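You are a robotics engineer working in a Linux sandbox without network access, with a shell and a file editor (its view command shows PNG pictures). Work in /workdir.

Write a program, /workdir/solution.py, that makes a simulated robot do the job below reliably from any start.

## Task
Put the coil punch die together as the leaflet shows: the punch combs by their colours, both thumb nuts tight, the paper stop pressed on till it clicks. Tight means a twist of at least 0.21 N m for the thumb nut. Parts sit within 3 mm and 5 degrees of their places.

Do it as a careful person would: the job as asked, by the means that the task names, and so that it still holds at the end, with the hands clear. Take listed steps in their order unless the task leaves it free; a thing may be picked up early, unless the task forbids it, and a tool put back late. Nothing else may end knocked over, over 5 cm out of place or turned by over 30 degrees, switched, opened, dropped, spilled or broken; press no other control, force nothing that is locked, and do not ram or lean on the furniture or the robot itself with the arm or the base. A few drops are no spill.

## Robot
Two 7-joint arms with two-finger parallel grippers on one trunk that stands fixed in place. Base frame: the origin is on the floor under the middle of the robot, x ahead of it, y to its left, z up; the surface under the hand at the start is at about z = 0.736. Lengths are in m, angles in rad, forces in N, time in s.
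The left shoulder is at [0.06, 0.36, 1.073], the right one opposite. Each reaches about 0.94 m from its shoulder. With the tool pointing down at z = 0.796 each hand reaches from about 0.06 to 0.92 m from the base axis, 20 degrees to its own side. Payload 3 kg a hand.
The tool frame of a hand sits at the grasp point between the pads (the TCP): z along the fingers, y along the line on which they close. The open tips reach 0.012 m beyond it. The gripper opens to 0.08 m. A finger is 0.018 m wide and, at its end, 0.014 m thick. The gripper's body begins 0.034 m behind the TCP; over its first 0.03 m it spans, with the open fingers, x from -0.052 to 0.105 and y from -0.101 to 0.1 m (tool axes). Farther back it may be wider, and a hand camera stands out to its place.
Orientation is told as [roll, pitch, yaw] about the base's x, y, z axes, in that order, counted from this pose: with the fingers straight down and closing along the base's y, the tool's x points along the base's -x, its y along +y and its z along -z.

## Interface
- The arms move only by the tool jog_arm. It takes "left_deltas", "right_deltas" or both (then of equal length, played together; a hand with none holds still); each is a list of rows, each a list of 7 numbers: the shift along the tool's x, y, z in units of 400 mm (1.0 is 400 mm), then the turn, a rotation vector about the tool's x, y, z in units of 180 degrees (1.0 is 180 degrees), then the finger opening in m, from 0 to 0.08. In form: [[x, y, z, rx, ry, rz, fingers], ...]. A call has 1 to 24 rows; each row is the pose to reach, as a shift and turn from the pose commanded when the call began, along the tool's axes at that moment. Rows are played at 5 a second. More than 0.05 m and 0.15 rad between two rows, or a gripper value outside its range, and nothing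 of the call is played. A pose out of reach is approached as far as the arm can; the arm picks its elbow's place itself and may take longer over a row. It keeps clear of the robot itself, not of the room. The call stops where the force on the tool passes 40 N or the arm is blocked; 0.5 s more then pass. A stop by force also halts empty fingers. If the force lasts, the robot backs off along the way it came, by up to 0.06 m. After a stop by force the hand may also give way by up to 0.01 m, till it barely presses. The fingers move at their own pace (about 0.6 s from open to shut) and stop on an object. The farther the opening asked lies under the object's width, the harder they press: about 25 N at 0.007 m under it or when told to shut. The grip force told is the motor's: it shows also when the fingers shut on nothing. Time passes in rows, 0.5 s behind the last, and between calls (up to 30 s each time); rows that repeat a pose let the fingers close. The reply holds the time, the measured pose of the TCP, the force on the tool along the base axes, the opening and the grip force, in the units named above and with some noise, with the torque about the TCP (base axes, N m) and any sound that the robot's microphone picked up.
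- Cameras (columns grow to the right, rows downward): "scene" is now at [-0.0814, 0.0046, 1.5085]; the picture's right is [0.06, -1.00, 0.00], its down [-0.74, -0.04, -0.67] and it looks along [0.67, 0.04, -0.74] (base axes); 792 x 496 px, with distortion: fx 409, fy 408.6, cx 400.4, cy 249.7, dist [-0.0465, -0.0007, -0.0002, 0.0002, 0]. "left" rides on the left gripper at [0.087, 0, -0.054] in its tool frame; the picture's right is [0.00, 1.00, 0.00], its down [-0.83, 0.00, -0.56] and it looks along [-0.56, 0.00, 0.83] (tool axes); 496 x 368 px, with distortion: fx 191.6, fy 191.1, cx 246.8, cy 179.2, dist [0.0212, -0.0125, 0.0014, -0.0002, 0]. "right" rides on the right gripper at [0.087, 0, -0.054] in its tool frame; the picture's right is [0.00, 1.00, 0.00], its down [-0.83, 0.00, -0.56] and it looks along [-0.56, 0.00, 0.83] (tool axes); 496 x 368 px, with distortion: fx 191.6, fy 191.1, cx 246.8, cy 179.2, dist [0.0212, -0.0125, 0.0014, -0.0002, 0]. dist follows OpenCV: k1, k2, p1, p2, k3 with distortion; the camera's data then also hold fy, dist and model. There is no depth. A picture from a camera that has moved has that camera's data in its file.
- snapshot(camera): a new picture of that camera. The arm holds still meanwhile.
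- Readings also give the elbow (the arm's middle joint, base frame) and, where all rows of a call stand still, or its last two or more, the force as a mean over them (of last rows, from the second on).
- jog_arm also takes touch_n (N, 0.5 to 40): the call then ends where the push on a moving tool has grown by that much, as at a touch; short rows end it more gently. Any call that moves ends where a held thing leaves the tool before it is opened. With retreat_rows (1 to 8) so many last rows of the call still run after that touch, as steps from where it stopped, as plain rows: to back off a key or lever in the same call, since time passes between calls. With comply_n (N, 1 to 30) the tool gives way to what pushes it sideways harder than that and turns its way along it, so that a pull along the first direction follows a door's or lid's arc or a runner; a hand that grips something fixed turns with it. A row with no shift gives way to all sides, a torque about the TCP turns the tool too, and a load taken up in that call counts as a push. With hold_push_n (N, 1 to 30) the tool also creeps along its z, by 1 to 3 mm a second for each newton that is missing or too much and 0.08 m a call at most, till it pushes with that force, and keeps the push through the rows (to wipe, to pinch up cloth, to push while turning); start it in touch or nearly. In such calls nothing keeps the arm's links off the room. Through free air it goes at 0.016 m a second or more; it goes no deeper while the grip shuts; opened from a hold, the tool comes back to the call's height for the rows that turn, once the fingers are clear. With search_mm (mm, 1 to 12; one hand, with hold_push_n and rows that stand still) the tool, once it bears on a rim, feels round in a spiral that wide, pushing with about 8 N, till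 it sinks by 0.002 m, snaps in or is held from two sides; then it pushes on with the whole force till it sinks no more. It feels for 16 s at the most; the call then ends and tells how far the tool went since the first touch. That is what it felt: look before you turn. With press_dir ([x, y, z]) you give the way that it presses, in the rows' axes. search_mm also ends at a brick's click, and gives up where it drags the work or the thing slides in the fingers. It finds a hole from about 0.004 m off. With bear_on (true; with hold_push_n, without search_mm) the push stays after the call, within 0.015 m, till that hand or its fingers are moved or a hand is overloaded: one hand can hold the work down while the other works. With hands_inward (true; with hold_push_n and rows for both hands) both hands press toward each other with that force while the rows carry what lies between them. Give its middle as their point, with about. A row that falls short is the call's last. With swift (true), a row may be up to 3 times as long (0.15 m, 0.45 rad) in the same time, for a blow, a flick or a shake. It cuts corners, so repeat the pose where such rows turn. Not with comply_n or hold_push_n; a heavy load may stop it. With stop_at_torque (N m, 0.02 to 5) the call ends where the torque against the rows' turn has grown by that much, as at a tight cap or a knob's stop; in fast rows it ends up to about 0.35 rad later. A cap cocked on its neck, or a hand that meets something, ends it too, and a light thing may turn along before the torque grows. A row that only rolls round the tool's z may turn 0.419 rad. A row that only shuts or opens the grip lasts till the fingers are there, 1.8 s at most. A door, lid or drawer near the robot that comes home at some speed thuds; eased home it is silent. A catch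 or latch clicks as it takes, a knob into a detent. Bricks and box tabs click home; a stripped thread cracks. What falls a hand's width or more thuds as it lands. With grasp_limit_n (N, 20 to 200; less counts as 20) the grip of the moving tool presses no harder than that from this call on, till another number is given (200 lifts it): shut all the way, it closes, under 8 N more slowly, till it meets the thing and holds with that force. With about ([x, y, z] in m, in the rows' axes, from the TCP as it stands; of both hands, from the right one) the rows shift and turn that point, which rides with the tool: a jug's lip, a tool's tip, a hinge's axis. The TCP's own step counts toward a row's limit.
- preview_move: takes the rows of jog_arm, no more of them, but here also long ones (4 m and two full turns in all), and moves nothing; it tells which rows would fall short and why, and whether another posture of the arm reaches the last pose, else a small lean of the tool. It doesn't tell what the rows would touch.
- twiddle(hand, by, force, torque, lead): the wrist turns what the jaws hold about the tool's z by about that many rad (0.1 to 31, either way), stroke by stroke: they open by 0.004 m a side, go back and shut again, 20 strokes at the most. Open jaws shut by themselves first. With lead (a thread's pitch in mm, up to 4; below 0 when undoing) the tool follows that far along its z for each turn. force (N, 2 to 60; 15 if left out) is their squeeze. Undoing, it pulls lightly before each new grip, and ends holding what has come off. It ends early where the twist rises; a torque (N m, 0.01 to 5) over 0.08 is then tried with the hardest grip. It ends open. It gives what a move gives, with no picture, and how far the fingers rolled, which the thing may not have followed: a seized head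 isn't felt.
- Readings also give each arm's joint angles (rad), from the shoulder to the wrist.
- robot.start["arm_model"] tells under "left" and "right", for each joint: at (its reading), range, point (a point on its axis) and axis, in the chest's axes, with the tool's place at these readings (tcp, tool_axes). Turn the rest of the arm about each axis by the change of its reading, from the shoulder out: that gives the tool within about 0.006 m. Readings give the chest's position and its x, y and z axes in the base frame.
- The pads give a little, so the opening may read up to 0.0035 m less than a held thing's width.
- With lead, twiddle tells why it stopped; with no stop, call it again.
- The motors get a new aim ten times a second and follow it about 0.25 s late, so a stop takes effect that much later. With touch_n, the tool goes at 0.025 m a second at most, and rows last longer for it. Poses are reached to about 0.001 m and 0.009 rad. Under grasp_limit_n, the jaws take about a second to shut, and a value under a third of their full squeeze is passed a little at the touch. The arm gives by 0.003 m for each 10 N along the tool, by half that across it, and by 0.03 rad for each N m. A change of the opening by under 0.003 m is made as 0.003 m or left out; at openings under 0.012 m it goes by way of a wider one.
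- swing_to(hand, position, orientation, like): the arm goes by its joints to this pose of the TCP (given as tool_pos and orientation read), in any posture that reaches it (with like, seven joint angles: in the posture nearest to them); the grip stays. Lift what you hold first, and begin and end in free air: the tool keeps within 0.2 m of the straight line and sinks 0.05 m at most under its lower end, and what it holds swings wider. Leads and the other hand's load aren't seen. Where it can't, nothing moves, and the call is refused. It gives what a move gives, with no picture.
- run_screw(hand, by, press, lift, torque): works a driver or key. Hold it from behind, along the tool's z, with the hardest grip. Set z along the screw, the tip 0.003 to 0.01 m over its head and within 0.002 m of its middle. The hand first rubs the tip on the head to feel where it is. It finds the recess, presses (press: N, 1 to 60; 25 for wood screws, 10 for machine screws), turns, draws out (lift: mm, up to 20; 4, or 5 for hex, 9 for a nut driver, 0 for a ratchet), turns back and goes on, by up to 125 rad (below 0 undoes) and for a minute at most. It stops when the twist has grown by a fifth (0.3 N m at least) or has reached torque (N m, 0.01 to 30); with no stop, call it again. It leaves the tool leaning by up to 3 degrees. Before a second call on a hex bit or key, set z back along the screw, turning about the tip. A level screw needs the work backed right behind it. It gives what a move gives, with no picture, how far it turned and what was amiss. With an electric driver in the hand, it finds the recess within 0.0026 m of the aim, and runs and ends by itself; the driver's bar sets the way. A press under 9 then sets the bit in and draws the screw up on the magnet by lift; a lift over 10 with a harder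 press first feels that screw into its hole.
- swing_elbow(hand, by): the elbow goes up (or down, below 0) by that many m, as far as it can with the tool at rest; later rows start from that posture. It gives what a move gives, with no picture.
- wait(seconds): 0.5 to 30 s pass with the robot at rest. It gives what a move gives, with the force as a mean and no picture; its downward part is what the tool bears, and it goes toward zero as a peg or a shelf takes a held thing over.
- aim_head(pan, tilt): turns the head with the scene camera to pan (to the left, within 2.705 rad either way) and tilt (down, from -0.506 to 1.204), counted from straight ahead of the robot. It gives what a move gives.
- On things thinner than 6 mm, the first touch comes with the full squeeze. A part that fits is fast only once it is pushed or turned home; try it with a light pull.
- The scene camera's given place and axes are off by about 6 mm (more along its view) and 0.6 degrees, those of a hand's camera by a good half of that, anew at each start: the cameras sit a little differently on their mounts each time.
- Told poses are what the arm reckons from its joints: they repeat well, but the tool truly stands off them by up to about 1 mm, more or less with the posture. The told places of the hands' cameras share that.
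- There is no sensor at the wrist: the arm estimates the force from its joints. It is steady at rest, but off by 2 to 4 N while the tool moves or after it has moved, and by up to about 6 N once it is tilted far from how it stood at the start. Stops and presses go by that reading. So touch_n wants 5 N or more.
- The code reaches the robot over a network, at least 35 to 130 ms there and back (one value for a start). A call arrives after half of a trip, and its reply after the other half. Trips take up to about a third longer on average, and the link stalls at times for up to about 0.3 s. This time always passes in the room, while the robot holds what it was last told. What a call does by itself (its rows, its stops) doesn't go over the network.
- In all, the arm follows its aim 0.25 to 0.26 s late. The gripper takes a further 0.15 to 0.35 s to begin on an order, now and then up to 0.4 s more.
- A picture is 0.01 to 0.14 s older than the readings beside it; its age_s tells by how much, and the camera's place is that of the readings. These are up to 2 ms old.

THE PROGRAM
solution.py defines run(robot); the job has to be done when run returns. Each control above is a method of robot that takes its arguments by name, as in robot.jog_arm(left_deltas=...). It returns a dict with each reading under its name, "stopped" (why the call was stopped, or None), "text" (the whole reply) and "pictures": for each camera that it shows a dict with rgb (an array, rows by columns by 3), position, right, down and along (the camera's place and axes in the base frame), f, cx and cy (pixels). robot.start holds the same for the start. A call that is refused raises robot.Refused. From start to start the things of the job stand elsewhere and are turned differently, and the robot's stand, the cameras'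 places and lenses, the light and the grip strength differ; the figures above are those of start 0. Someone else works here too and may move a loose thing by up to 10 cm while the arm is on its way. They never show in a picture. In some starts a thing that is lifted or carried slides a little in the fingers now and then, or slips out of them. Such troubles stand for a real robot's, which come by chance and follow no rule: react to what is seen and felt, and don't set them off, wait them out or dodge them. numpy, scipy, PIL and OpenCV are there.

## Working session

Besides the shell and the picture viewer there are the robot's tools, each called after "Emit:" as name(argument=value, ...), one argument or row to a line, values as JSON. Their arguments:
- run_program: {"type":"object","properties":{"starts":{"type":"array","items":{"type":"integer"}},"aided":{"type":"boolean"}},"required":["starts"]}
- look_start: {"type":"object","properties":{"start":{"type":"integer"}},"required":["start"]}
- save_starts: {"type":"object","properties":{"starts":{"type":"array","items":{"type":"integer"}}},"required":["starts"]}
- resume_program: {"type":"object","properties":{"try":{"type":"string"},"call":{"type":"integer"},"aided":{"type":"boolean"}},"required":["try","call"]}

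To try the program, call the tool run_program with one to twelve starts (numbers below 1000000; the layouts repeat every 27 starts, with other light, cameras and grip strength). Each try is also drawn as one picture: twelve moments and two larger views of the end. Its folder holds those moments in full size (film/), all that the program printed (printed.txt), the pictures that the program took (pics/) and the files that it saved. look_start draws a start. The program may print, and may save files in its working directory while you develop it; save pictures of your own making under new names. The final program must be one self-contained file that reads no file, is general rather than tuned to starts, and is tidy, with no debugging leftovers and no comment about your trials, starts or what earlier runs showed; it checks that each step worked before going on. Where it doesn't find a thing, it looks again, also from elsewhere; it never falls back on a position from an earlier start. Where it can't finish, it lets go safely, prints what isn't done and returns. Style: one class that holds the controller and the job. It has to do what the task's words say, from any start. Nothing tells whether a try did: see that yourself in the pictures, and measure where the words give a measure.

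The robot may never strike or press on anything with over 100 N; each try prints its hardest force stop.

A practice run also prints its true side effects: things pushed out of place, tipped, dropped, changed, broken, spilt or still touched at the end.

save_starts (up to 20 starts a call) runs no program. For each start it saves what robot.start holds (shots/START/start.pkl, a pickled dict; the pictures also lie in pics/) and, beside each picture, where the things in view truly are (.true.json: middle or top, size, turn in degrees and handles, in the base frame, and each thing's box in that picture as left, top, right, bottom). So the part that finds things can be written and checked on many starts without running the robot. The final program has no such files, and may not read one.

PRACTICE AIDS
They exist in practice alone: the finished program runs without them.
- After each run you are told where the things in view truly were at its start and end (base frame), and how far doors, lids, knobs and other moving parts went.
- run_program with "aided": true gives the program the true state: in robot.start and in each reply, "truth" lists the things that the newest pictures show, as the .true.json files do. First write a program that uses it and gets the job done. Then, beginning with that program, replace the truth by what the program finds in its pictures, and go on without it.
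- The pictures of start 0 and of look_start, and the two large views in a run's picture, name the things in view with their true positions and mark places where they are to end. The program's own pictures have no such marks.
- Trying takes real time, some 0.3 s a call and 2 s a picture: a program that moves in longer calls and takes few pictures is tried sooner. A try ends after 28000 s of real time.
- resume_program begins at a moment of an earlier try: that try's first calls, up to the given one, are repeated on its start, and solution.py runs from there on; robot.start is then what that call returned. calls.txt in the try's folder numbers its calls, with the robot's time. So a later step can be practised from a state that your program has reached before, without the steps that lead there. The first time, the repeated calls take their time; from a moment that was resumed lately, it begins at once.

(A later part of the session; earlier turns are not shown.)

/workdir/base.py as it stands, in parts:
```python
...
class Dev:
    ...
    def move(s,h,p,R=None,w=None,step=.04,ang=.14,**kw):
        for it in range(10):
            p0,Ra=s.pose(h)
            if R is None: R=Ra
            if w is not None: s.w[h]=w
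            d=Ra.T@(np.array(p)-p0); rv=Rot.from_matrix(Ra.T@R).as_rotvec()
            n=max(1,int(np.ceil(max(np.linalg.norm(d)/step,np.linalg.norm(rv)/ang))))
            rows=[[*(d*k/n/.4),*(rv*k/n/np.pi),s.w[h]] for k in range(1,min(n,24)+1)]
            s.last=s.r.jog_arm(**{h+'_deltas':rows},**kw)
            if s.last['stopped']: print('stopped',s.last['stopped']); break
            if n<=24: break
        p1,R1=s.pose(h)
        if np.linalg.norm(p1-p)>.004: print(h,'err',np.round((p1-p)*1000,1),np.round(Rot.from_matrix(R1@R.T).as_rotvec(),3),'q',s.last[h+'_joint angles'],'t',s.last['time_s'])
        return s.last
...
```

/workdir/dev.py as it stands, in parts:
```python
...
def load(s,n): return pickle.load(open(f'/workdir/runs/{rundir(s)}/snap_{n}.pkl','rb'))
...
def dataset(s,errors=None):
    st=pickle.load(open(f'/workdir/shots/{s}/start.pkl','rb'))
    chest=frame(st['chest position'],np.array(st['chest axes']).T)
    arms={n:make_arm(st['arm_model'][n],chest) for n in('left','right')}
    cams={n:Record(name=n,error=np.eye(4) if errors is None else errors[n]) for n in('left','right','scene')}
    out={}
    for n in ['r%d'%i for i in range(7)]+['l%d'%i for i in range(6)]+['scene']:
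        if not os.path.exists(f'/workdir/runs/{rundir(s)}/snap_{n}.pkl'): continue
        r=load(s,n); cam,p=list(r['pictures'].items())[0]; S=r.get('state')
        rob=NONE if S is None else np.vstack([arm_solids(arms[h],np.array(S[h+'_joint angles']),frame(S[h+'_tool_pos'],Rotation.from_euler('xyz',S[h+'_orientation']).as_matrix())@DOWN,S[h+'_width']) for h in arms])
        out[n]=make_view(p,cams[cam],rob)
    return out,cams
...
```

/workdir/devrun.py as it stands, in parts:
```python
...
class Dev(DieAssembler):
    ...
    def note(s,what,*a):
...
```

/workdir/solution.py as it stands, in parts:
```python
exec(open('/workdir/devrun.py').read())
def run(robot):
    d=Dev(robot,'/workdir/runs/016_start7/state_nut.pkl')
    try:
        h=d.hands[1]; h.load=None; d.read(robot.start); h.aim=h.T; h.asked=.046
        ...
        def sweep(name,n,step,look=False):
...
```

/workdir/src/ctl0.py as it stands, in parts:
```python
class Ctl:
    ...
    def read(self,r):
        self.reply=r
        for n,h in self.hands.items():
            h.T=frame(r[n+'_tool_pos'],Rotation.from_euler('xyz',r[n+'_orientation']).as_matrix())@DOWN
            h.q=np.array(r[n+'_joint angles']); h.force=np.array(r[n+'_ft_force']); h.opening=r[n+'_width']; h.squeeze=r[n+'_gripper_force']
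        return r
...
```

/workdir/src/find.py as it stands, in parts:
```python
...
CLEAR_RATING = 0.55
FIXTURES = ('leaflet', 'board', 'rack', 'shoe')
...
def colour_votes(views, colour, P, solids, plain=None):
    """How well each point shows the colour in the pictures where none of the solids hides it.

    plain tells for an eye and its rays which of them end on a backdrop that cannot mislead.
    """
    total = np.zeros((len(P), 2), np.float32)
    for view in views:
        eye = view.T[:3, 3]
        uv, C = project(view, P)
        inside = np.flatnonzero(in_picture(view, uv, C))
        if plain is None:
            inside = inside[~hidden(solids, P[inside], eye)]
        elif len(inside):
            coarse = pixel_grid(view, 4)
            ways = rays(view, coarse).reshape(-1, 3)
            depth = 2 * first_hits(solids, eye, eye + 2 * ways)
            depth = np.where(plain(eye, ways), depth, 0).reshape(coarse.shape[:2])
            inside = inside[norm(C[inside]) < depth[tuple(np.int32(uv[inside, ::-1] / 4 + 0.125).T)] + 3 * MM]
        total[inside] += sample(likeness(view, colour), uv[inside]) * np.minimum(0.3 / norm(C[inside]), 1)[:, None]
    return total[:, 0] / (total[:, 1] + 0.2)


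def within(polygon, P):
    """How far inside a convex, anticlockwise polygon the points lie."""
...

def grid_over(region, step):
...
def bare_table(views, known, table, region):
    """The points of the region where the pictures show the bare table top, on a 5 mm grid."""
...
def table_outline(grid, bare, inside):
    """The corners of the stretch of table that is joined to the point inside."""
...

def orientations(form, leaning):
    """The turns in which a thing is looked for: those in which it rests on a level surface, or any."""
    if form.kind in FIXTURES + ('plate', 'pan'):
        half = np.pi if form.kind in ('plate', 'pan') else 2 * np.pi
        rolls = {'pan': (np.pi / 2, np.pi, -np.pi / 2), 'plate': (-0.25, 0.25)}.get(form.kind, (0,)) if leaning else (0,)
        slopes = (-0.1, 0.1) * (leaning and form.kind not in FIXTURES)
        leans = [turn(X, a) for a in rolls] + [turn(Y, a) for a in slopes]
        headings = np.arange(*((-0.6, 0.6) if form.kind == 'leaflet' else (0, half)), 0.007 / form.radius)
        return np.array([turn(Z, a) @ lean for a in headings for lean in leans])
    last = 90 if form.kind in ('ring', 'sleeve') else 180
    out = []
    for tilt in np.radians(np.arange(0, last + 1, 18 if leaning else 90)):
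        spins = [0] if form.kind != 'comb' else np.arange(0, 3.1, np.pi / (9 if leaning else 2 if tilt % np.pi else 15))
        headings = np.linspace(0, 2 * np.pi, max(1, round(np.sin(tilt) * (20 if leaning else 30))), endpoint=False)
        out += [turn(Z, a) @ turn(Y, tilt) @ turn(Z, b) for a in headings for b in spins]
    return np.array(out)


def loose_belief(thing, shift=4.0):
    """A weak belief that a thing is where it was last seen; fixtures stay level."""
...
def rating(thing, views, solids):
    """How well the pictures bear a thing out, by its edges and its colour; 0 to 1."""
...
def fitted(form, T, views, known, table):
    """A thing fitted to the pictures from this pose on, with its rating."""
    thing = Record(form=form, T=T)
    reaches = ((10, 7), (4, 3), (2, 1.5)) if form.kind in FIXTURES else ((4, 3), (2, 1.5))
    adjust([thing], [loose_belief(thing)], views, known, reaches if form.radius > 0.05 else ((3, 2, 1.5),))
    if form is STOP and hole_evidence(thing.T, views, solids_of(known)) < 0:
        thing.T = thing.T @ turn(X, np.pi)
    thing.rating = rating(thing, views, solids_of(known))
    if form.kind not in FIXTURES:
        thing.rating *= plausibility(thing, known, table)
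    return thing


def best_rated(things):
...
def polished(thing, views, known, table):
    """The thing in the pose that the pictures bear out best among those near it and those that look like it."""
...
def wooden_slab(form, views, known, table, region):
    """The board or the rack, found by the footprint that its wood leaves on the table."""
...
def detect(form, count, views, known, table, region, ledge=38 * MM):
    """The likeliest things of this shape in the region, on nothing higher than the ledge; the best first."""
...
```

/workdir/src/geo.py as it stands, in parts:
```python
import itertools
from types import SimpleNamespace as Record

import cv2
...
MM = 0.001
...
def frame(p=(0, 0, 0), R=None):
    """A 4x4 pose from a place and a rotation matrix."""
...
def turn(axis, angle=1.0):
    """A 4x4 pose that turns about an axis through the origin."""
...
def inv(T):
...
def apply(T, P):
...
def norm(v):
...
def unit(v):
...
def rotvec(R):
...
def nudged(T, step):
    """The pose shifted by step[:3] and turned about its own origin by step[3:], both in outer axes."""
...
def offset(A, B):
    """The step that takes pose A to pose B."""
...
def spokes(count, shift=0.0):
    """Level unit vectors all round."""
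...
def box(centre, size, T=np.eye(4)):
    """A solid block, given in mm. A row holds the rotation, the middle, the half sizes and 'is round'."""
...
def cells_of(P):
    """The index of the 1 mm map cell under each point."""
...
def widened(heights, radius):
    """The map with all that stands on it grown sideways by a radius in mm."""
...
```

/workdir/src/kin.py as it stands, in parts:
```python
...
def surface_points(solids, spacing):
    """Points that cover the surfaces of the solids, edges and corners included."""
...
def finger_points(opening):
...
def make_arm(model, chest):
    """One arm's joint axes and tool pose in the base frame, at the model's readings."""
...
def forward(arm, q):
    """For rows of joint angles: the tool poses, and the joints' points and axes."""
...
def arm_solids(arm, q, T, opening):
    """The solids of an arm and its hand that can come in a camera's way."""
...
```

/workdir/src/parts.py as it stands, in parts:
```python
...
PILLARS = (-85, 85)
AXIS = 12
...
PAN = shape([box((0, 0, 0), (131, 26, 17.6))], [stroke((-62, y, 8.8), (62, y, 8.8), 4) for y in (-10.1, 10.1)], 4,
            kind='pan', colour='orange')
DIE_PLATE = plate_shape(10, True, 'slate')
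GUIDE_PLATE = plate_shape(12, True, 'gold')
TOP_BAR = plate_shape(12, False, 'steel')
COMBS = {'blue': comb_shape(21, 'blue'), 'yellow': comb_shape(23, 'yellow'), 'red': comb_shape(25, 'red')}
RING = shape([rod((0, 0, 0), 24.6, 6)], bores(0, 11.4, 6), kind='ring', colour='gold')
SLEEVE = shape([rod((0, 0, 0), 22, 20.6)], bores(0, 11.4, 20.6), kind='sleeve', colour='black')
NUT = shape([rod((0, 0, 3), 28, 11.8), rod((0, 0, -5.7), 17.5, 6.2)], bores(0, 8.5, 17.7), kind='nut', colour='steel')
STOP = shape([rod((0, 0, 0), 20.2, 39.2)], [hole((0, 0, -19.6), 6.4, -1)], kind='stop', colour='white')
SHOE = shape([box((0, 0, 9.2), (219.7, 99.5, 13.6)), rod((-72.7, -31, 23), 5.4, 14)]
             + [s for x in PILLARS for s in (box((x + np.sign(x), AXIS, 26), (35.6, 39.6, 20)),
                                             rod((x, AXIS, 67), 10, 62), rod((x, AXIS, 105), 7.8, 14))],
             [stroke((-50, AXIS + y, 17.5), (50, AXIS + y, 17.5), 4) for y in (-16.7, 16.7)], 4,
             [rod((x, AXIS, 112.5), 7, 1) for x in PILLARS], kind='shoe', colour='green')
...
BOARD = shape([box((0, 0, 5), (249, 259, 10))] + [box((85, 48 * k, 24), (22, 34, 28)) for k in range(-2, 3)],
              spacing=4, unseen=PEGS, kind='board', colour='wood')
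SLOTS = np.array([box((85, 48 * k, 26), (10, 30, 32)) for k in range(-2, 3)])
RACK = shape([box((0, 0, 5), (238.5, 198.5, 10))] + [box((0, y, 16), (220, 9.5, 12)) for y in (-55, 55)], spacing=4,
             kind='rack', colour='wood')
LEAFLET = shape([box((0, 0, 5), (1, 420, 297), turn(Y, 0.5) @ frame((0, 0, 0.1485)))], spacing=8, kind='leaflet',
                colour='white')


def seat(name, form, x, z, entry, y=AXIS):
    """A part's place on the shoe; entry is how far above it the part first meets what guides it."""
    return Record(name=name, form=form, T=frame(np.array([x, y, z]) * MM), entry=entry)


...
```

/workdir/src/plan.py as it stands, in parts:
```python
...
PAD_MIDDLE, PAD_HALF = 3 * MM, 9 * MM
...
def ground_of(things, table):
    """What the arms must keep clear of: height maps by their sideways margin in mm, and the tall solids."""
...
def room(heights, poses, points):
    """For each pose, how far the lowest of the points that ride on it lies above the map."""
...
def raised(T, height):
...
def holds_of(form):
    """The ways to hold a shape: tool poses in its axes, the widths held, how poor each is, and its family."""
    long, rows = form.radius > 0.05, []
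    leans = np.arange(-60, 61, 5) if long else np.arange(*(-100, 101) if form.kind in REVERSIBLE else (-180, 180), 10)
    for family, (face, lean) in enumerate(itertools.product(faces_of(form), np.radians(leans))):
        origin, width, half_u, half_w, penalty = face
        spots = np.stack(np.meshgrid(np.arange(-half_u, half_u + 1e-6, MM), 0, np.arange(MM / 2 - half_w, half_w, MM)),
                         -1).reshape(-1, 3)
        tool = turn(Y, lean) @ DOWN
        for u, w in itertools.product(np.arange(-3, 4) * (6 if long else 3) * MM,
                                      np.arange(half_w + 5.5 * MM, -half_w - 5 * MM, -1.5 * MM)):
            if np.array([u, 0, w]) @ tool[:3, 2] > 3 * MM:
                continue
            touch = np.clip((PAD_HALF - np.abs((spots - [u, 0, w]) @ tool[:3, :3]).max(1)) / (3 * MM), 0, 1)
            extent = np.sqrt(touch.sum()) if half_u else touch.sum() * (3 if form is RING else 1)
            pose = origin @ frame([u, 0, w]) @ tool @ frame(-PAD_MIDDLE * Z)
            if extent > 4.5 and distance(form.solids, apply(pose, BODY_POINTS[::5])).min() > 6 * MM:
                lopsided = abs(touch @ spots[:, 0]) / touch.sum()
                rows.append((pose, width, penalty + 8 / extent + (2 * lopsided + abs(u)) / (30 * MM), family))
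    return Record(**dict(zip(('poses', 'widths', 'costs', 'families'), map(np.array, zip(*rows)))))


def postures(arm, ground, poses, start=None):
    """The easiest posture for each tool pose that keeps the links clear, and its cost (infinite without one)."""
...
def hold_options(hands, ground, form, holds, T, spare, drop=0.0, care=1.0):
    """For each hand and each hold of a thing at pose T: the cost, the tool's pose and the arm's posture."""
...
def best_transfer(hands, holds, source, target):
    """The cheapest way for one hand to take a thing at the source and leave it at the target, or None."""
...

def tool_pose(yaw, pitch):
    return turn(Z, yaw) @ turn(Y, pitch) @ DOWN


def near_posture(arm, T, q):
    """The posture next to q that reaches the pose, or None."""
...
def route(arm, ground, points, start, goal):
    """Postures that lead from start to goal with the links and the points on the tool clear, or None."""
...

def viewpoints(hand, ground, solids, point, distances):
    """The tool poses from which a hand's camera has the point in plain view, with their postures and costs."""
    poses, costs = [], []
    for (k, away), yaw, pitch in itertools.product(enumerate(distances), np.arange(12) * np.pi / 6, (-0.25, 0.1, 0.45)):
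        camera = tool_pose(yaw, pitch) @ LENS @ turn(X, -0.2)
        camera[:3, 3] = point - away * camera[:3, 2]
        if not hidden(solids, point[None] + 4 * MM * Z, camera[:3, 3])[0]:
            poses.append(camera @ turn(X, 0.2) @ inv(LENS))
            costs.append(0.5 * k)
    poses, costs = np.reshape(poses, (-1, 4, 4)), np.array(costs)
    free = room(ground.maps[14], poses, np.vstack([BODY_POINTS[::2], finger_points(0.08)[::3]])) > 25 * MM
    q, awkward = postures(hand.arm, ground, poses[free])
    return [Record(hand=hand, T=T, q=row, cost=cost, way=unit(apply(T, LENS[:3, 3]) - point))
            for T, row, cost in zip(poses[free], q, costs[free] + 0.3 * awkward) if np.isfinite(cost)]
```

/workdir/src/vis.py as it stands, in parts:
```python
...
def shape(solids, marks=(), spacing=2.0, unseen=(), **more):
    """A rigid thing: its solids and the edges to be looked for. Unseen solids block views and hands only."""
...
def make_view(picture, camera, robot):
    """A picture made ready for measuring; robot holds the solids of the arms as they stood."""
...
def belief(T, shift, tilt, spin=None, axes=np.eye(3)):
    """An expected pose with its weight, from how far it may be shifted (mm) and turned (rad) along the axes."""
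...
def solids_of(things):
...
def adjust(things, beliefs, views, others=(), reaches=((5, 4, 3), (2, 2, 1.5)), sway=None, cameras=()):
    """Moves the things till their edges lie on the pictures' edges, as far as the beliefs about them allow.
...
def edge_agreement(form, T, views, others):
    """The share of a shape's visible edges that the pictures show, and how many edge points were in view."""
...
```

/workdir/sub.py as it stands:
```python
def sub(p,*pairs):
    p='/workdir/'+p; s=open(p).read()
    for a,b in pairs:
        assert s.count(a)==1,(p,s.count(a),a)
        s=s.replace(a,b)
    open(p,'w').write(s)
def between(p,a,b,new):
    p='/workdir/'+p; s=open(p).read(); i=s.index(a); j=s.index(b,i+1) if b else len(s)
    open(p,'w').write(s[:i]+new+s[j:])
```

View /workdir/tmp/a.png

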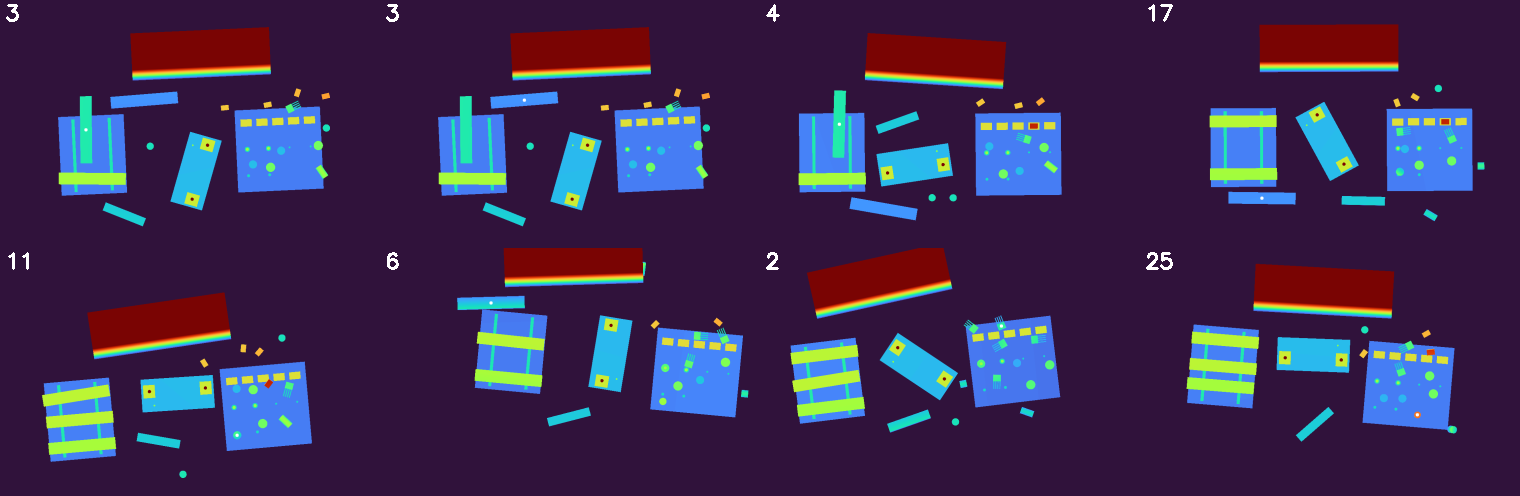

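View /workdir/tmp/b.png

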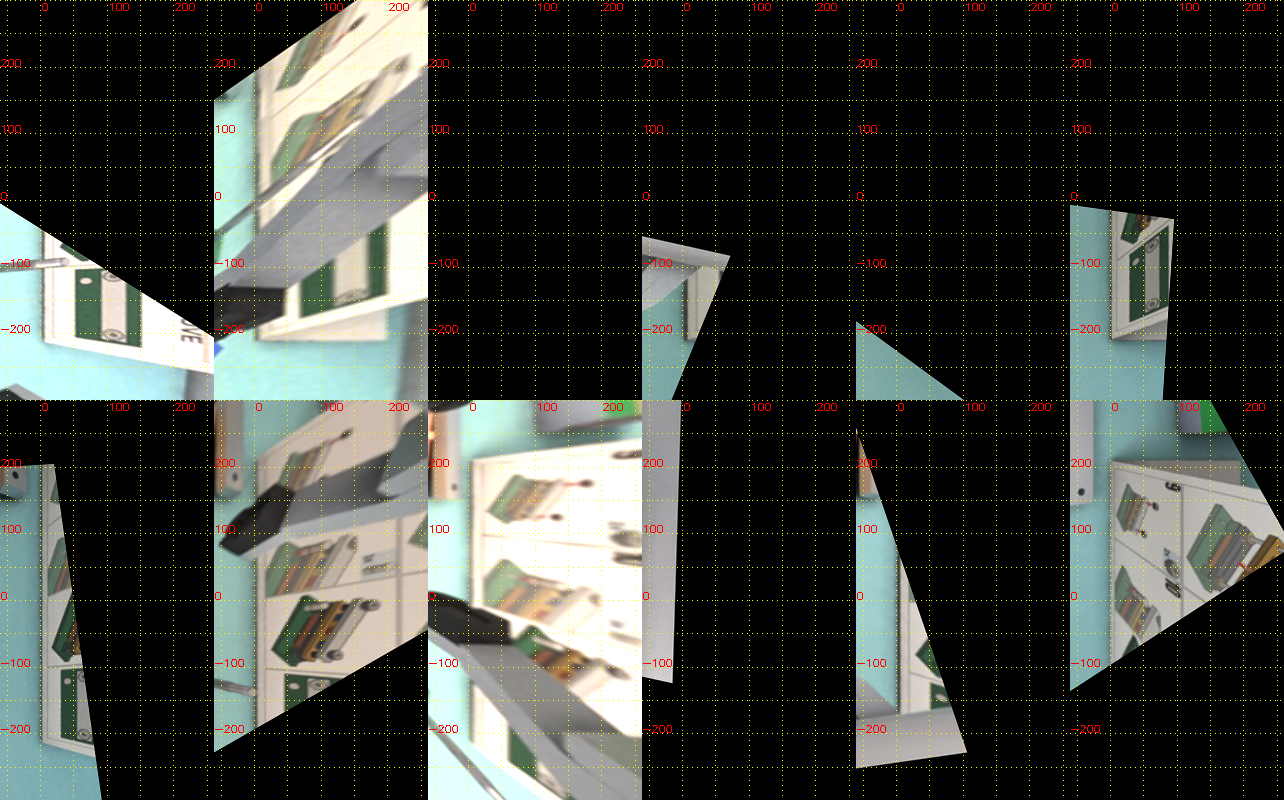

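```bash
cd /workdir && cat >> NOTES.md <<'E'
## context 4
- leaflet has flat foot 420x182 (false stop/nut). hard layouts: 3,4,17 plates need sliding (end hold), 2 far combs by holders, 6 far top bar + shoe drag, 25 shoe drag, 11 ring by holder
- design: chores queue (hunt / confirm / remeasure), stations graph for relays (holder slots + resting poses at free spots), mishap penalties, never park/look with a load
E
python - <<'E'
from sub import *
between('src/parts.py','LEAFLET = shape','def seat(','''LEAFLET = shape([box((0, 0, 5), (1, 420, 297), turn(Y, 0.5) @ frame((0, 0, 0.1485)))], spacing=8,
                unseen=[box((112, 0, 30), (150, 424, 60))], kind='leaflet', colour='white')


''')
between('src/parts.py','def seat(',None,'''def seat(name, form, x, z, entry, drop=0, y=AXIS):
    """A part's place on the shoe. It meets what guides it at entry above that, and may be let go at drop above it."""
    return Record(name=name, form=form, T=frame(np.array([x, y, z]) * MM), entry=entry * MM, drop=drop * MM)


STEPS = [[seat('chip pan', PAN, 0, 25, 20, 1)], [seat('die plate', DIE_PLATE, 0, 41, 77)],
         [seat('spacer ring', RING, x, 49, 67, 30) for x in PILLARS], [seat('guide plate', GUIDE_PLATE, 0, 58, 61)],
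         [seat(f'{colour} comb', COMBS[colour], 24.8 * k, 74, 25 - 2 * abs(k), 12)
          for k, colour in enumerate(('blue', 'yellow', 'red', 'yellow', 'blue'), -2)],
         [seat('sleeve', SLEEVE, x, 74.5, 49, 12) for x in PILLARS], [seat('top bar', TOP_BAR, 0, 91, 28)],
         [seat('thumb nut', NUT, x, 106, 16, 6) for x in PILLARS], [seat('paper stop', STOP, -72.7, 35.6, 14, 3, -31)]]
''')
between('src/plan.py','def viewpoints(','    poses, costs = [], []','''def viewpoints(hand, ground, solids, point, distances):
    """The tool poses from which a hand's camera has the point in plain view, with their postures and costs."""
''')
sub('src/plan.py',("""    return Record(**dict(zip(('poses', 'widths', 'costs', 'families'), map(np.array, zip(*rows)))))
""",'''    return hold_set(rows)


def hold_set(rows):
    """Holds from rows of pose, width, cost and family. The holds of a family share one posture of the arm."""
    return Record(**dict(zip(('poses', 'widths', 'costs', 'families'), map(np.array, zip(*rows)))))


def sliding_holds(form):
    """Holds anywhere along a long part, good for sliding it but not for lifting it."""
    half, rows = form.solids[0, 12:15], []
    for family, (u, lean) in enumerate(itertools.product(np.linspace(-1, 1, 13) * (half[0] - 8 * MM),
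                                                         np.radians(np.arange(-45, 46, 15)))):
        tip = 12 * MM * np.cos(lean) + PAD_HALF * abs(np.sin(lean))
        rows += [(frame([u, 0, half[2] + tip - depth]) @ turn(Y, lean) @ DOWN, 2 * half[1],
                  abs(lean) + 10 * abs(u) + 8 * MM / depth, family) for depth in np.array([5, 7, 9]) * MM]
    return hold_set(rows)


TURNING_HOLD = hold_set([(frame(12 * MM * Z) @ DOWN, 38 * MM, 0, 0)])
PRESSING_HOLDS = hold_set([(frame(19.6 * MM * Z) @ turn(Y, lean) @ DOWN @ frame([np.sign(lean) * 8 * MM, 0, -12 * MM]),
                            0, 2 * abs(lean), k) for k, lean in enumerate(np.radians(np.arange(-40, 41, 10)))])


def resting_poses(form):
    """The poses in which a part can be left on a level surface at the origin, each with a penalty."""
    if form.kind == 'comb':
        turns = [(turn(Z, k * np.pi / 4) @ turn(axis, np.pi / 2), 0.3) for axis in (X, Y) for k in range(8)]
    elif form.solids[0, 15]:
        turns = [(np.eye(4), 0)] + [(turn(Z, k * np.pi / 4) @ turn(X, np.pi / 2), 1) for k in range(8 * (form is not RING))]
    else:
        turns = [(turn(Z, k * np.pi / 8), 0) for k in range(8)]
    return [(raised(T, -apply(T, form.hull)[:, 2].min()), penalty) for T, penalty in turns]


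def free_spots(ground, bare, region, shoulders):
    """Points of the bare table with the most room round them and within easy reach, the best first."""
    def clearance(height):
        return MM * cv2.distanceTransform(np.uint8(ground.heights < ground.table + height), cv2.DIST_L2, 5)[cells_of(bare)]

    reach = norm(bare[:, None] - shoulders[:, :2])
    worth = (3 * np.minimum(clearance(2 * MM), 0.05) + np.minimum(clearance(0.03), 0.12) + np.minimum(clearance(0.06), 0.2)
             + 4 * np.minimum(within(region, bare), 0.08) - 2 * np.maximum(reach.max(1) - 0.7, 0)
             - 2 * np.maximum(0.45 - reach.min(1), 0))
    worth[(clearance(2 * MM) < 0.03) | (within(region, bare) < 0.04)] = -np.inf
    while np.isfinite(worth.max()):
        spot = bare[worth.argmax()]
        yield np.r_[spot, ground.table]
        worth[norm(bare - spot) < 0.12] = -np.inf


def towed(T, point, shift):
    """The poses that a heavy flat thing passes through while a point of it is pulled along by the shift."""
    poses = [T]
    for step in [shift / 8] * 8:
        arm = poses[-1][:3, :3] @ (point * [1, 1, 0])
        spin = np.cross(arm, step) / (arm @ arm + 0.08 ** 2)
        poses.append(nudged(poses[-1], np.r_[step - np.cross(spin, arm), spin]))
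    return np.array(poses)
'''))
E
cat > src/job.py <<'E'


# ---------------------------------------------------------------- the controller and the job

TABLE_GUESS = 0.736
WORKSPACE = np.array([[0.3, -0.55], [1.1, -0.55], [1.1, 0.75], [0.3, 0.75]])
LOOSE_FORMS = (DIE_PLATE, GUIDE_PLATE, TOP_BAR, PAN, *COMBS.values(), SLEEVE, RING, STOP, NUT)
CLOSE, NEAR, FAR = (0.15, 0.19, 0.25), (0.22, 0.28, 0.35), (0.3, 0.38, 0.46)
FAIR_RATING = 0.38
RELAY_COST = 1.2


class DieAssembler:
    """Drives both arms and puts the die together.

    A RuntimeError stands for a setback within a step. What has to be seen to before the work goes on, such as
    looking for a part that has gone astray, waits in the list of chores.
    """

    def __init__(self, robot):
        self.robot = robot
        start = robot.start
        chest = frame(start['chest position'], np.array(start['chest axes']).T)
        self.hands = [Record(name=name, side=side, arm=make_arm(start['arm_model'][name], chest), load=None,
                             camera=Record(name=name, error=np.eye(4)), asked=start[name + '_width'], parked=False)
                      for name, side in (('left', 1), ('right', -1))]
        self.head = Record(name='scene', error=np.eye(4))
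        self.read(start)
        for hand in self.hands:
            hand.aim = hand.T
        self.table, self.region, self.bare = TABLE_GUESS, WORKSPACE, None
        self.shoe, self.fixtures, self.loose, self.seated = None, [], [], []
        self.holds, self.chores, self.mishaps = {}, [], []

    # ---- what is known

    def known(self, *without):
        things = self.fixtures + self.seated + self.loose + [self.shoe] * (self.shoe is not None)
        return [t for t in things if all(t is not w for w in without)]

    def forget(self, thing):
        self.loose = [t for t in self.loose if t is not thing]

    def empty(self, places):
        return [p for p in places if all(t.place is not p for t in self.seated)]

    def ground(self, *without):
        return ground_of(self.known(*without), self.table)

    def uncharted(self):
        """A stand-in for the table and all on it, as long as that has not been seen."""
        blocks = [box((640, 0, 0), (560, 1400, 240)), box((900, 100, 0), (500, 1000, 580))]
        return ground_of([Record(form=Record(solids=blocks), T=frame(self.table * Z))], self.table)

    def holds_for(self, form):
        key = form.kind, form.colour
        if key not in self.holds:
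            self.holds[key] = holds_of(form)
        return self.holds[key]

    # ---- moving

    def read(self, reply):
        for hand in self.hands:
            get = {key[len(hand.name) + 1:]: value for key, value in reply.items() if key.startswith(hand.name)}
            hand.T = frame(get['tool_pos'], Rotation.from_euler('xyz', get['orientation']).as_matrix()) @ DOWN
            hand.q, hand.force, hand.opening = np.array(get['joint angles']), np.array(get['ft_force']), get['width']
        return reply

    def play(self, hand, poses, **options):
        """Plays tool poses as rows and returns the reply."""
        rows = [np.r_[step[:3, 3] / 0.4, rotvec(step[:3, :3]) / np.pi, hand.asked].tolist()
                for step in (inv(hand.aim) @ T for T in poses)]
        reply = self.read(self.robot.jog_arm(**{hand.name + '_deltas': rows}, **options))
        if reply['stopped']:
            way = offset(hand.aim, poses[-1])
            share = (hand.T - hand.aim)[:3, 3] @ way[:3] / (way[:3] @ way[:3] + 1e-9)
            poses = [nudged(hand.aim, way * np.clip(share, 0, 1))]
        hand.aim, hand.parked = poses[-1], False
        if 'now the measured one' in reply['text']:
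            hand.aim = hand.T
        return reply

    def anchor(self, hand):
        """With the tool in free air, takes the measured pose for the commanded one if the two have parted."""
        if norm(offset(hand.aim, hand.T) * [1, 1, 1, 0.05, 0.05, 0.05]) > 1.5 * MM:
            hand.aim = hand.T

    def push(self, hand, force, rows=3, **options):
        """Presses straight down with the force."""
        reply = self.play(hand, [hand.aim] * rows, hold_push_n=force, press_dir=(-hand.aim[2, :3]).tolist(), **options)
        self.anchor(hand)
        return reply

    def jog(self, hand, goal, step=0.02, **options):
        """Moves the tool straight to the goal, by step a row; returns why it was stopped, if it was."""
        way = offset(hand.aim, goal)
        count = int(max(norm(way[:3]) / step, norm(way[3:]) / min(5 * step + 0.02, 0.12))) + 1
        poses = [nudged(hand.aim, way * k / count) for k in range(1, count + 1)]
        for k in range(0, count, 24):
            stopped = self.play(hand, poses[k:k + 24], **options)['stopped']
            if stopped:
                return stopped
        return None

    def descend(self, hand, goal, step, touch=6):
        """Lowers the tool to the goal unless it touches something; tells how far above the goal it ended."""
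        stopped = self.jog(hand, goal, step, touch_n=touch)
        self.note('down', hand, goal, stopped)
        return hand.T[2, 3] - goal[2, 3]

    def rise(self, hand, height):
        self.anchor(hand)
        self.jog(hand, raised(hand.aim, height), 6 * MM)
        self.anchor(hand)
        self.check_load(hand)

    def set_jaws(self, hand, opening):
        if abs(opening - hand.asked) > MM / 2:
            hand.asked = float(np.clip(opening, 0, 0.08))
            self.play(hand, [hand.aim] * 2)

    def riding_points(self, hand):
        points = [BODY_POINTS[::2], finger_points(max(hand.opening, 0))[::3]]
        if hand.load:
            points.append(apply(hand.grip, surface_points(hand.load.form.solids, 8 * MM)))
        return np.vstack(points)

    def get_clear(self, hand, ground):
        """Lifts the hand straight up out of whatever it is among."""
        gap = room(ground.maps[14], hand.T[None], self.riding_points(hand))[0]
        if gap < 10 * MM:
            self.rise(hand, min(18 * MM - gap, 0.12))

    def follow(self, hand, T, q, ground):
        """Takes the tool through free air to the pose T, in the posture q."""
        self.get_clear(hand, ground)
        stops = route(hand.arm, ground, self.riding_points(hand), hand.q, q)
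        if stops is None:
            raise RuntimeError('no free way for the arm')
        for k, stop in enumerate(stops, 1):
            goal = T if k == len(stops) else forward(hand.arm, stop[None])[0][0]
            angles = Rotation.from_matrix((goal @ DOWN)[:3, :3]).as_euler('xyz')
            reply = self.read(self.robot.swing_to(hand=hand.name, position=goal[:3, 3].tolist(),
                                                  orientation=angles.tolist(), like=stop.tolist()))
            hand.aim, hand.parked = hand.T if reply['stopped'] else goal, False
            self.check_load(hand)
            if reply['stopped']:
                raise RuntimeError('the arm was stopped on its way: ' + reply['stopped'])

    def park(self, hand, ground):
        if not hand.parked:
            T = frame([0.33, 0.6 * hand.side, self.table + 0.33]) @ tool_pose(0.6 * hand.side, 0)
            self.follow(hand, T, postures(hand.arm, ground, T[None])[0][0], ground)
            hand.parked = True

    def travel(self, hand, T, q, ground):
        """Takes the tool to the pose T once the other arm is out of the way; empty jaws are opened there."""
        for other in self.hands:
            if other is not hand:
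                self.park(other, ground)
        self.follow(hand, T, q, ground)
        if not hand.load:
            self.set_jaws(hand, 0.08)

    def hover(self, hand, T, q, least):
        """Travels to a free place above the pose T."""
        ground, points = self.ground(), self.riding_points(hand)
        if not hand.load:
            points = np.vstack([points, finger_points(0.08)[::3]])
        inward = unit((hand.arm.points[1] - T[:3, 3]) * [1, 1, 0])
        for back in (0, 0.01, 0.02, 0.04):
            above = frame(back * inward) @ T
            above = raised(above, max(least, 18 * MM - room(ground.maps[14], np.array([T, above]), points).min()))
            found = near_posture(hand.arm, above, q)
            if found is not None:
                return self.travel(hand, above, found, ground)
        raise RuntimeError('the place above the work is out of reach')

    # ---- seeing

    def snap(self, camera):
        self.read(self.robot.wait(seconds=0.5))
        picture = self.robot.snapshot(camera=camera.name)['pictures'][camera.name]
        return make_view(picture, camera, np.vstack([arm_solids(h.arm, h.q, h.T, h.opening) for h in self.hands]))

    def look_at(self, point, count, distances, hands=None, ground=None, had=()):
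        """New views of a point from directions that differ from each other and from the views had."""
        solids = solids_of([t for t in self.known() if norm(t.T[:3, 3] - point) > 0.03])
        ground = ground or self.ground()
        offers = [v for hand in hands or self.hands for v in viewpoints(hand, ground, solids, point, distances)]
        views = []
        while offers and len(views) < count:
            ways = np.array([unit(v.T[:3, 3] - point) for v in (*had, *views)] + [-Z])
            offers.sort(key=lambda v: v.cost + 0.5 * v.hand.parked + 0.12 * np.abs(v.q - v.hand.q).max()
                        - 2.5 * min(norm(ways - v.way).min(), 0.9) - 0.7 * v.way[2])
            offer = offers.pop(0)
            try:
                self.travel(offer.hand, offer.T, offer.q, ground)
            except (RuntimeError, self.robot.Refused):
                continue
            views.append(self.snap(offer.hand.camera))
        return views

    def overview(self, ground, pan=0.1, tilt=0.85):
        for hand in self.hands:
            self.park(hand, ground)
        self.read(self.robot.aim_head(pan=pan, tilt=tilt))
        return self.snap(self.head)

    def calibrate(self, things, views, reaches):
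        """Fits the things and the cameras' mounts together."""
        cameras = [self.head] + [hand.camera for hand in self.hands]
        beliefs = [belief(t.T, 30, 0.0005, 0.1) if t.form.kind in FIXTURES else loose_belief(t) for t in things]
        adjust(things, beliefs, views, self.known(*things), reaches, 0.4, cameras)
        self.table = self.shoe.T[2, 3]

    def search(self, form, count, views, point=None, radius=0.0):
        """The likeliest things of a shape in the views: anywhere on the table, or round a point."""
        region, ledge = self.region, 38 * MM
        if point is not None:
            circle = np.float32(point[:2] + radius * spokes(12)[:, :2])
            area, shared = cv2.intersectConvexConvex(circle, np.float32(region))
            if area < 1e-4 or not views:
                return []
            region, ledge = cv2.convexHull(shared)[:, 0].astype(float), 115 * MM
        found = detect(form, count, views, self.known(), self.table, region, ledge)
        for view in views:
            view.maps.clear()
        self.note('found', form, found, views)
        return found[:count]

    def find_shoe(self):
        """Finds the shoe, and measures by it where the cameras sit and how high the table is; returns the views."""
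        ground, views = self.uncharted(), []
        for pan, tilt in ((0.1, 0.85), (-0.3, 0.7), (0.5, 0.7)):
            views.append(self.overview(ground, pan, tilt))
            self.shoe = None
            for self.shoe in self.search(SHOE, 1, views):
                for hand in self.hands:
                    views += self.look_at(self.shoe.T[:3, 3] + 0.02 * Z, 3, FAR, [hand], ground)
                self.calibrate([self.shoe], views, ((12, 10, 8), (6, 5, 4), (3, 2, 2)))
                self.shoe = best_rated([fitted(SHOE, self.shoe.T @ turn(Z, a), views, [], self.table) for a in (0, np.pi)])
                self.calibrate([self.shoe], views, ((4, 3), (2, 2)))
                if rating(self.shoe, views, solids_of([])) > FAIR_RATING:
                    return views
        raise RuntimeError('the die shoe is not to be seen')

    def chart(self, views):
        """Finds the leaflet, the table's outline, the board and the rack."""
        self.fixtures, self.region = [], WORKSPACE
        self.fixtures += self.search(LEAFLET, 1, views)
        grid, bare = bare_table(views, self.known(), self.table, WORKSPACE)
        self.region = table_outline(grid, bare, self.shoe.T[:3, 3])
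        for form in (BOARD, RACK):
            self.fixtures.append(wooden_slab(form, views, self.known(), self.table, self.region))
        filled = cv2.morphologyEx(np.uint8(bare), cv2.MORPH_CLOSE, np.ones((11, 11)))
        self.bare = grid[cv2.erode(filled, np.ones((9, 9))) > 0]

    def survey(self):
        """Finds the shoe, the things round it and the loose parts."""
        views = self.find_shoe()
        self.chart(views)
        for fixture, count in zip(self.fixtures[-2:], (5, 3)):
            views += self.look_at(fixture.T[:3, 3] + 0.02 * Z, count, NEAR)
        for hand in self.hands:
            views += self.look_at(self.shoe.T[:3, 3] + 0.04 * Z, 2, (0.2, 0.26), [hand])
        self.calibrate([self.shoe, self.fixtures[-2]], views, ((4, 3, 2), (2, 1.5)))
        self.chart(views)
        for form in LOOSE_FORMS:
            count = sum(place.form is form for step in STEPS for place in step)
            found = [t for t in self.search(form, count, views) if t.rating > 0.3]
            self.loose += found
            self.chores += [partial(self.hunt, form, self.fixtures[-2].T[:3, 3])] * (count - len(found))
        self.calibrate([self.shoe, self.fixtures[-2]] + [t for t in self.loose if t.rating > CLEAR_RATING], views,
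                       ((2, 1.5, 1.5),))

    def inspect(self, thing):
        """Takes a close look at a loose part; if it is there, it is known anew and returned."""
        form, point = thing.form, thing.T[:3, 3]
        views = self.look_at(point, 3, NEAR if form.radius > 0.05 else CLOSE)
        self.forget(thing)
        found = [polished(fitted(form, thing.T, views, self.known(), self.table), views, self.known(), self.table)]
        if found[0].rating < 0.65:
            found += self.search(form, 1, views, point, 0.03 + form.radius)
        thing = best_rated(found)
        self.note('found', form, [thing], views)
        if thing.rating < FAIR_RATING:
            return None
        thing.inspected = True
        self.loose.append(thing)
        return thing

    def hunt(self, form, point):
        """Looks for a part round a point, then farther and farther off."""
        tiles = grid_over(self.region + 0.08, 0.22).reshape(-1, 2)
        tiles = tiles[(within(self.region, tiles) > 0) & (norm(tiles - point[:2]) > 0.08)]
        heights = widened(self.ground().heights, 30)
        for tile in [point[:2], *tiles[np.argsort(norm(tiles - point[:2]))][:9]]:
            middle = np.r_[tile, min(heights[cells_of(tile)], self.table + 0.05) + 0.01]
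            views = self.look_at(middle, 4, NEAR)
            for guess in self.search(form, 1, views, middle, 0.16 + form.radius):
                if guess.rating > 0.2 and self.inspect(guess):
                    return

    def lose(self, thing, point):
        self.forget(thing)
        self.chores.append(partial(self.hunt, thing.form, point))

    def relocate_die(self):
        """Measures afresh where the die stands."""
        point = self.shoe.T[:3, 3] + 0.12 * Z
        views = self.look_at(point, 4, CLOSE[1:])
        shoe = fitted(SHOE, self.shoe.T, views, self.known(self.shoe), self.table)
        if shoe.rating < FAIR_RATING:
            others = self.known(self.shoe, *self.seated)
            shoe = best_rated([shoe] + detect(SHOE, 1, views, others, self.table, self.region))
        self.note('found', SHOE, [shoe], views)
        if shoe.rating < 0.2:
            raise RuntimeError('the die shoe is not to be seen')
        self.shift_die(frame([*shoe.T[:2, 3], self.table], shoe.T[:3, :3]))
        shoe.T = self.shoe.T
        adjust([shoe], [belief(shoe.T, [3, 3, 0.1], 0.0005, 0.03)], views, self.known(self.shoe), ((3, 2), (1.5, 1.5)), 0.4)
        self.shift_die(shoe.T)

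    def shift_die(self, T):
        step = T @ inv(self.shoe.T)
        for thing in [self.shoe] + self.seated:
            thing.T = step @ thing.T

    def measure_load(self, hand, view, slack):
        """Measures how the part sits in the jaws, also if it has slid there."""
        thing, known, before = hand.load, self.known(), hand.T @ hand.grip

        def refit(T, slack):
            guess = Record(form=thing.form, T=T)
            prior = belief(T, np.array([slack, 0.3, slack]), np.array([0.006, 0.06 * slack, 0.006]), axes=hand.T[:3, :3])
            adjust([guess], [prior], [view], known, ((5, 4, 3), (2, 1.5)))
            guess.rating = edge_agreement(guess.form, guess.T, [view], solids_of(known))[0]
            return guess

        pads = hand.T @ frame(PAD_MIDDLE * Z)
        turns = np.array([frame(R=pads[:3, :3]) @ turn(Y, a) @ inv(pads) @ before
                          for a in np.arange(-0.7, 0.7, min(0.1, 2 * MM / thing.form.radius))])
        places = apply(pads, MM * np.array([(x, 0, z) for x in range(-12, 13, 2) for z in range(-12, 13, 2)]))
        scores = sweep(thing.form, turns, places, [view], 2.0)
        tops = zip(*np.unravel_index(np.argsort(-scores, axis=None)[:12:3], scores.shape))
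        kept, slid = refit(before, slack), best_rated([refit(frame(places[i]) @ turns[j], 3) for i, j in tops])
        best = slid if slid.rating > kept.rating + 0.08 else kept
        thing.T, thing.rating, hand.grip = best.T, best.rating, inv(hand.T) @ best.T
        self.note('load', thing, view, before, kept.rating, slid.rating)

    def measure_base(self, base, view, load):
        """The pose of the shoe or the board as it shows in this view."""
        seen, others = Record(form=base.form, T=base.T), self.known(base) + [load]
        adjust([seen], [belief(seen.T, 0.2, 0.001, 0.002)], [view], others, ((3, 2), (1.5, 1.5)))
        seen.rating, count = edge_agreement(seen.form, seen.T, [view], solids_of(others))
        self.note('die', seen, view, base.T, count)
        if seen.rating < 0.2 and count > 40:
            raise RuntimeError(f'the {base.form.kind} is not where it was')
        return seen.T

    def settled(self, thing, home, views):
        """A part that was let go on or above its home, as the views show it."""
        guesses, others = [], self.known(thing)
        for height in np.arange(0, thing.T[2, 3] - home[2, 3] + 4 * MM, 2.5 * MM):
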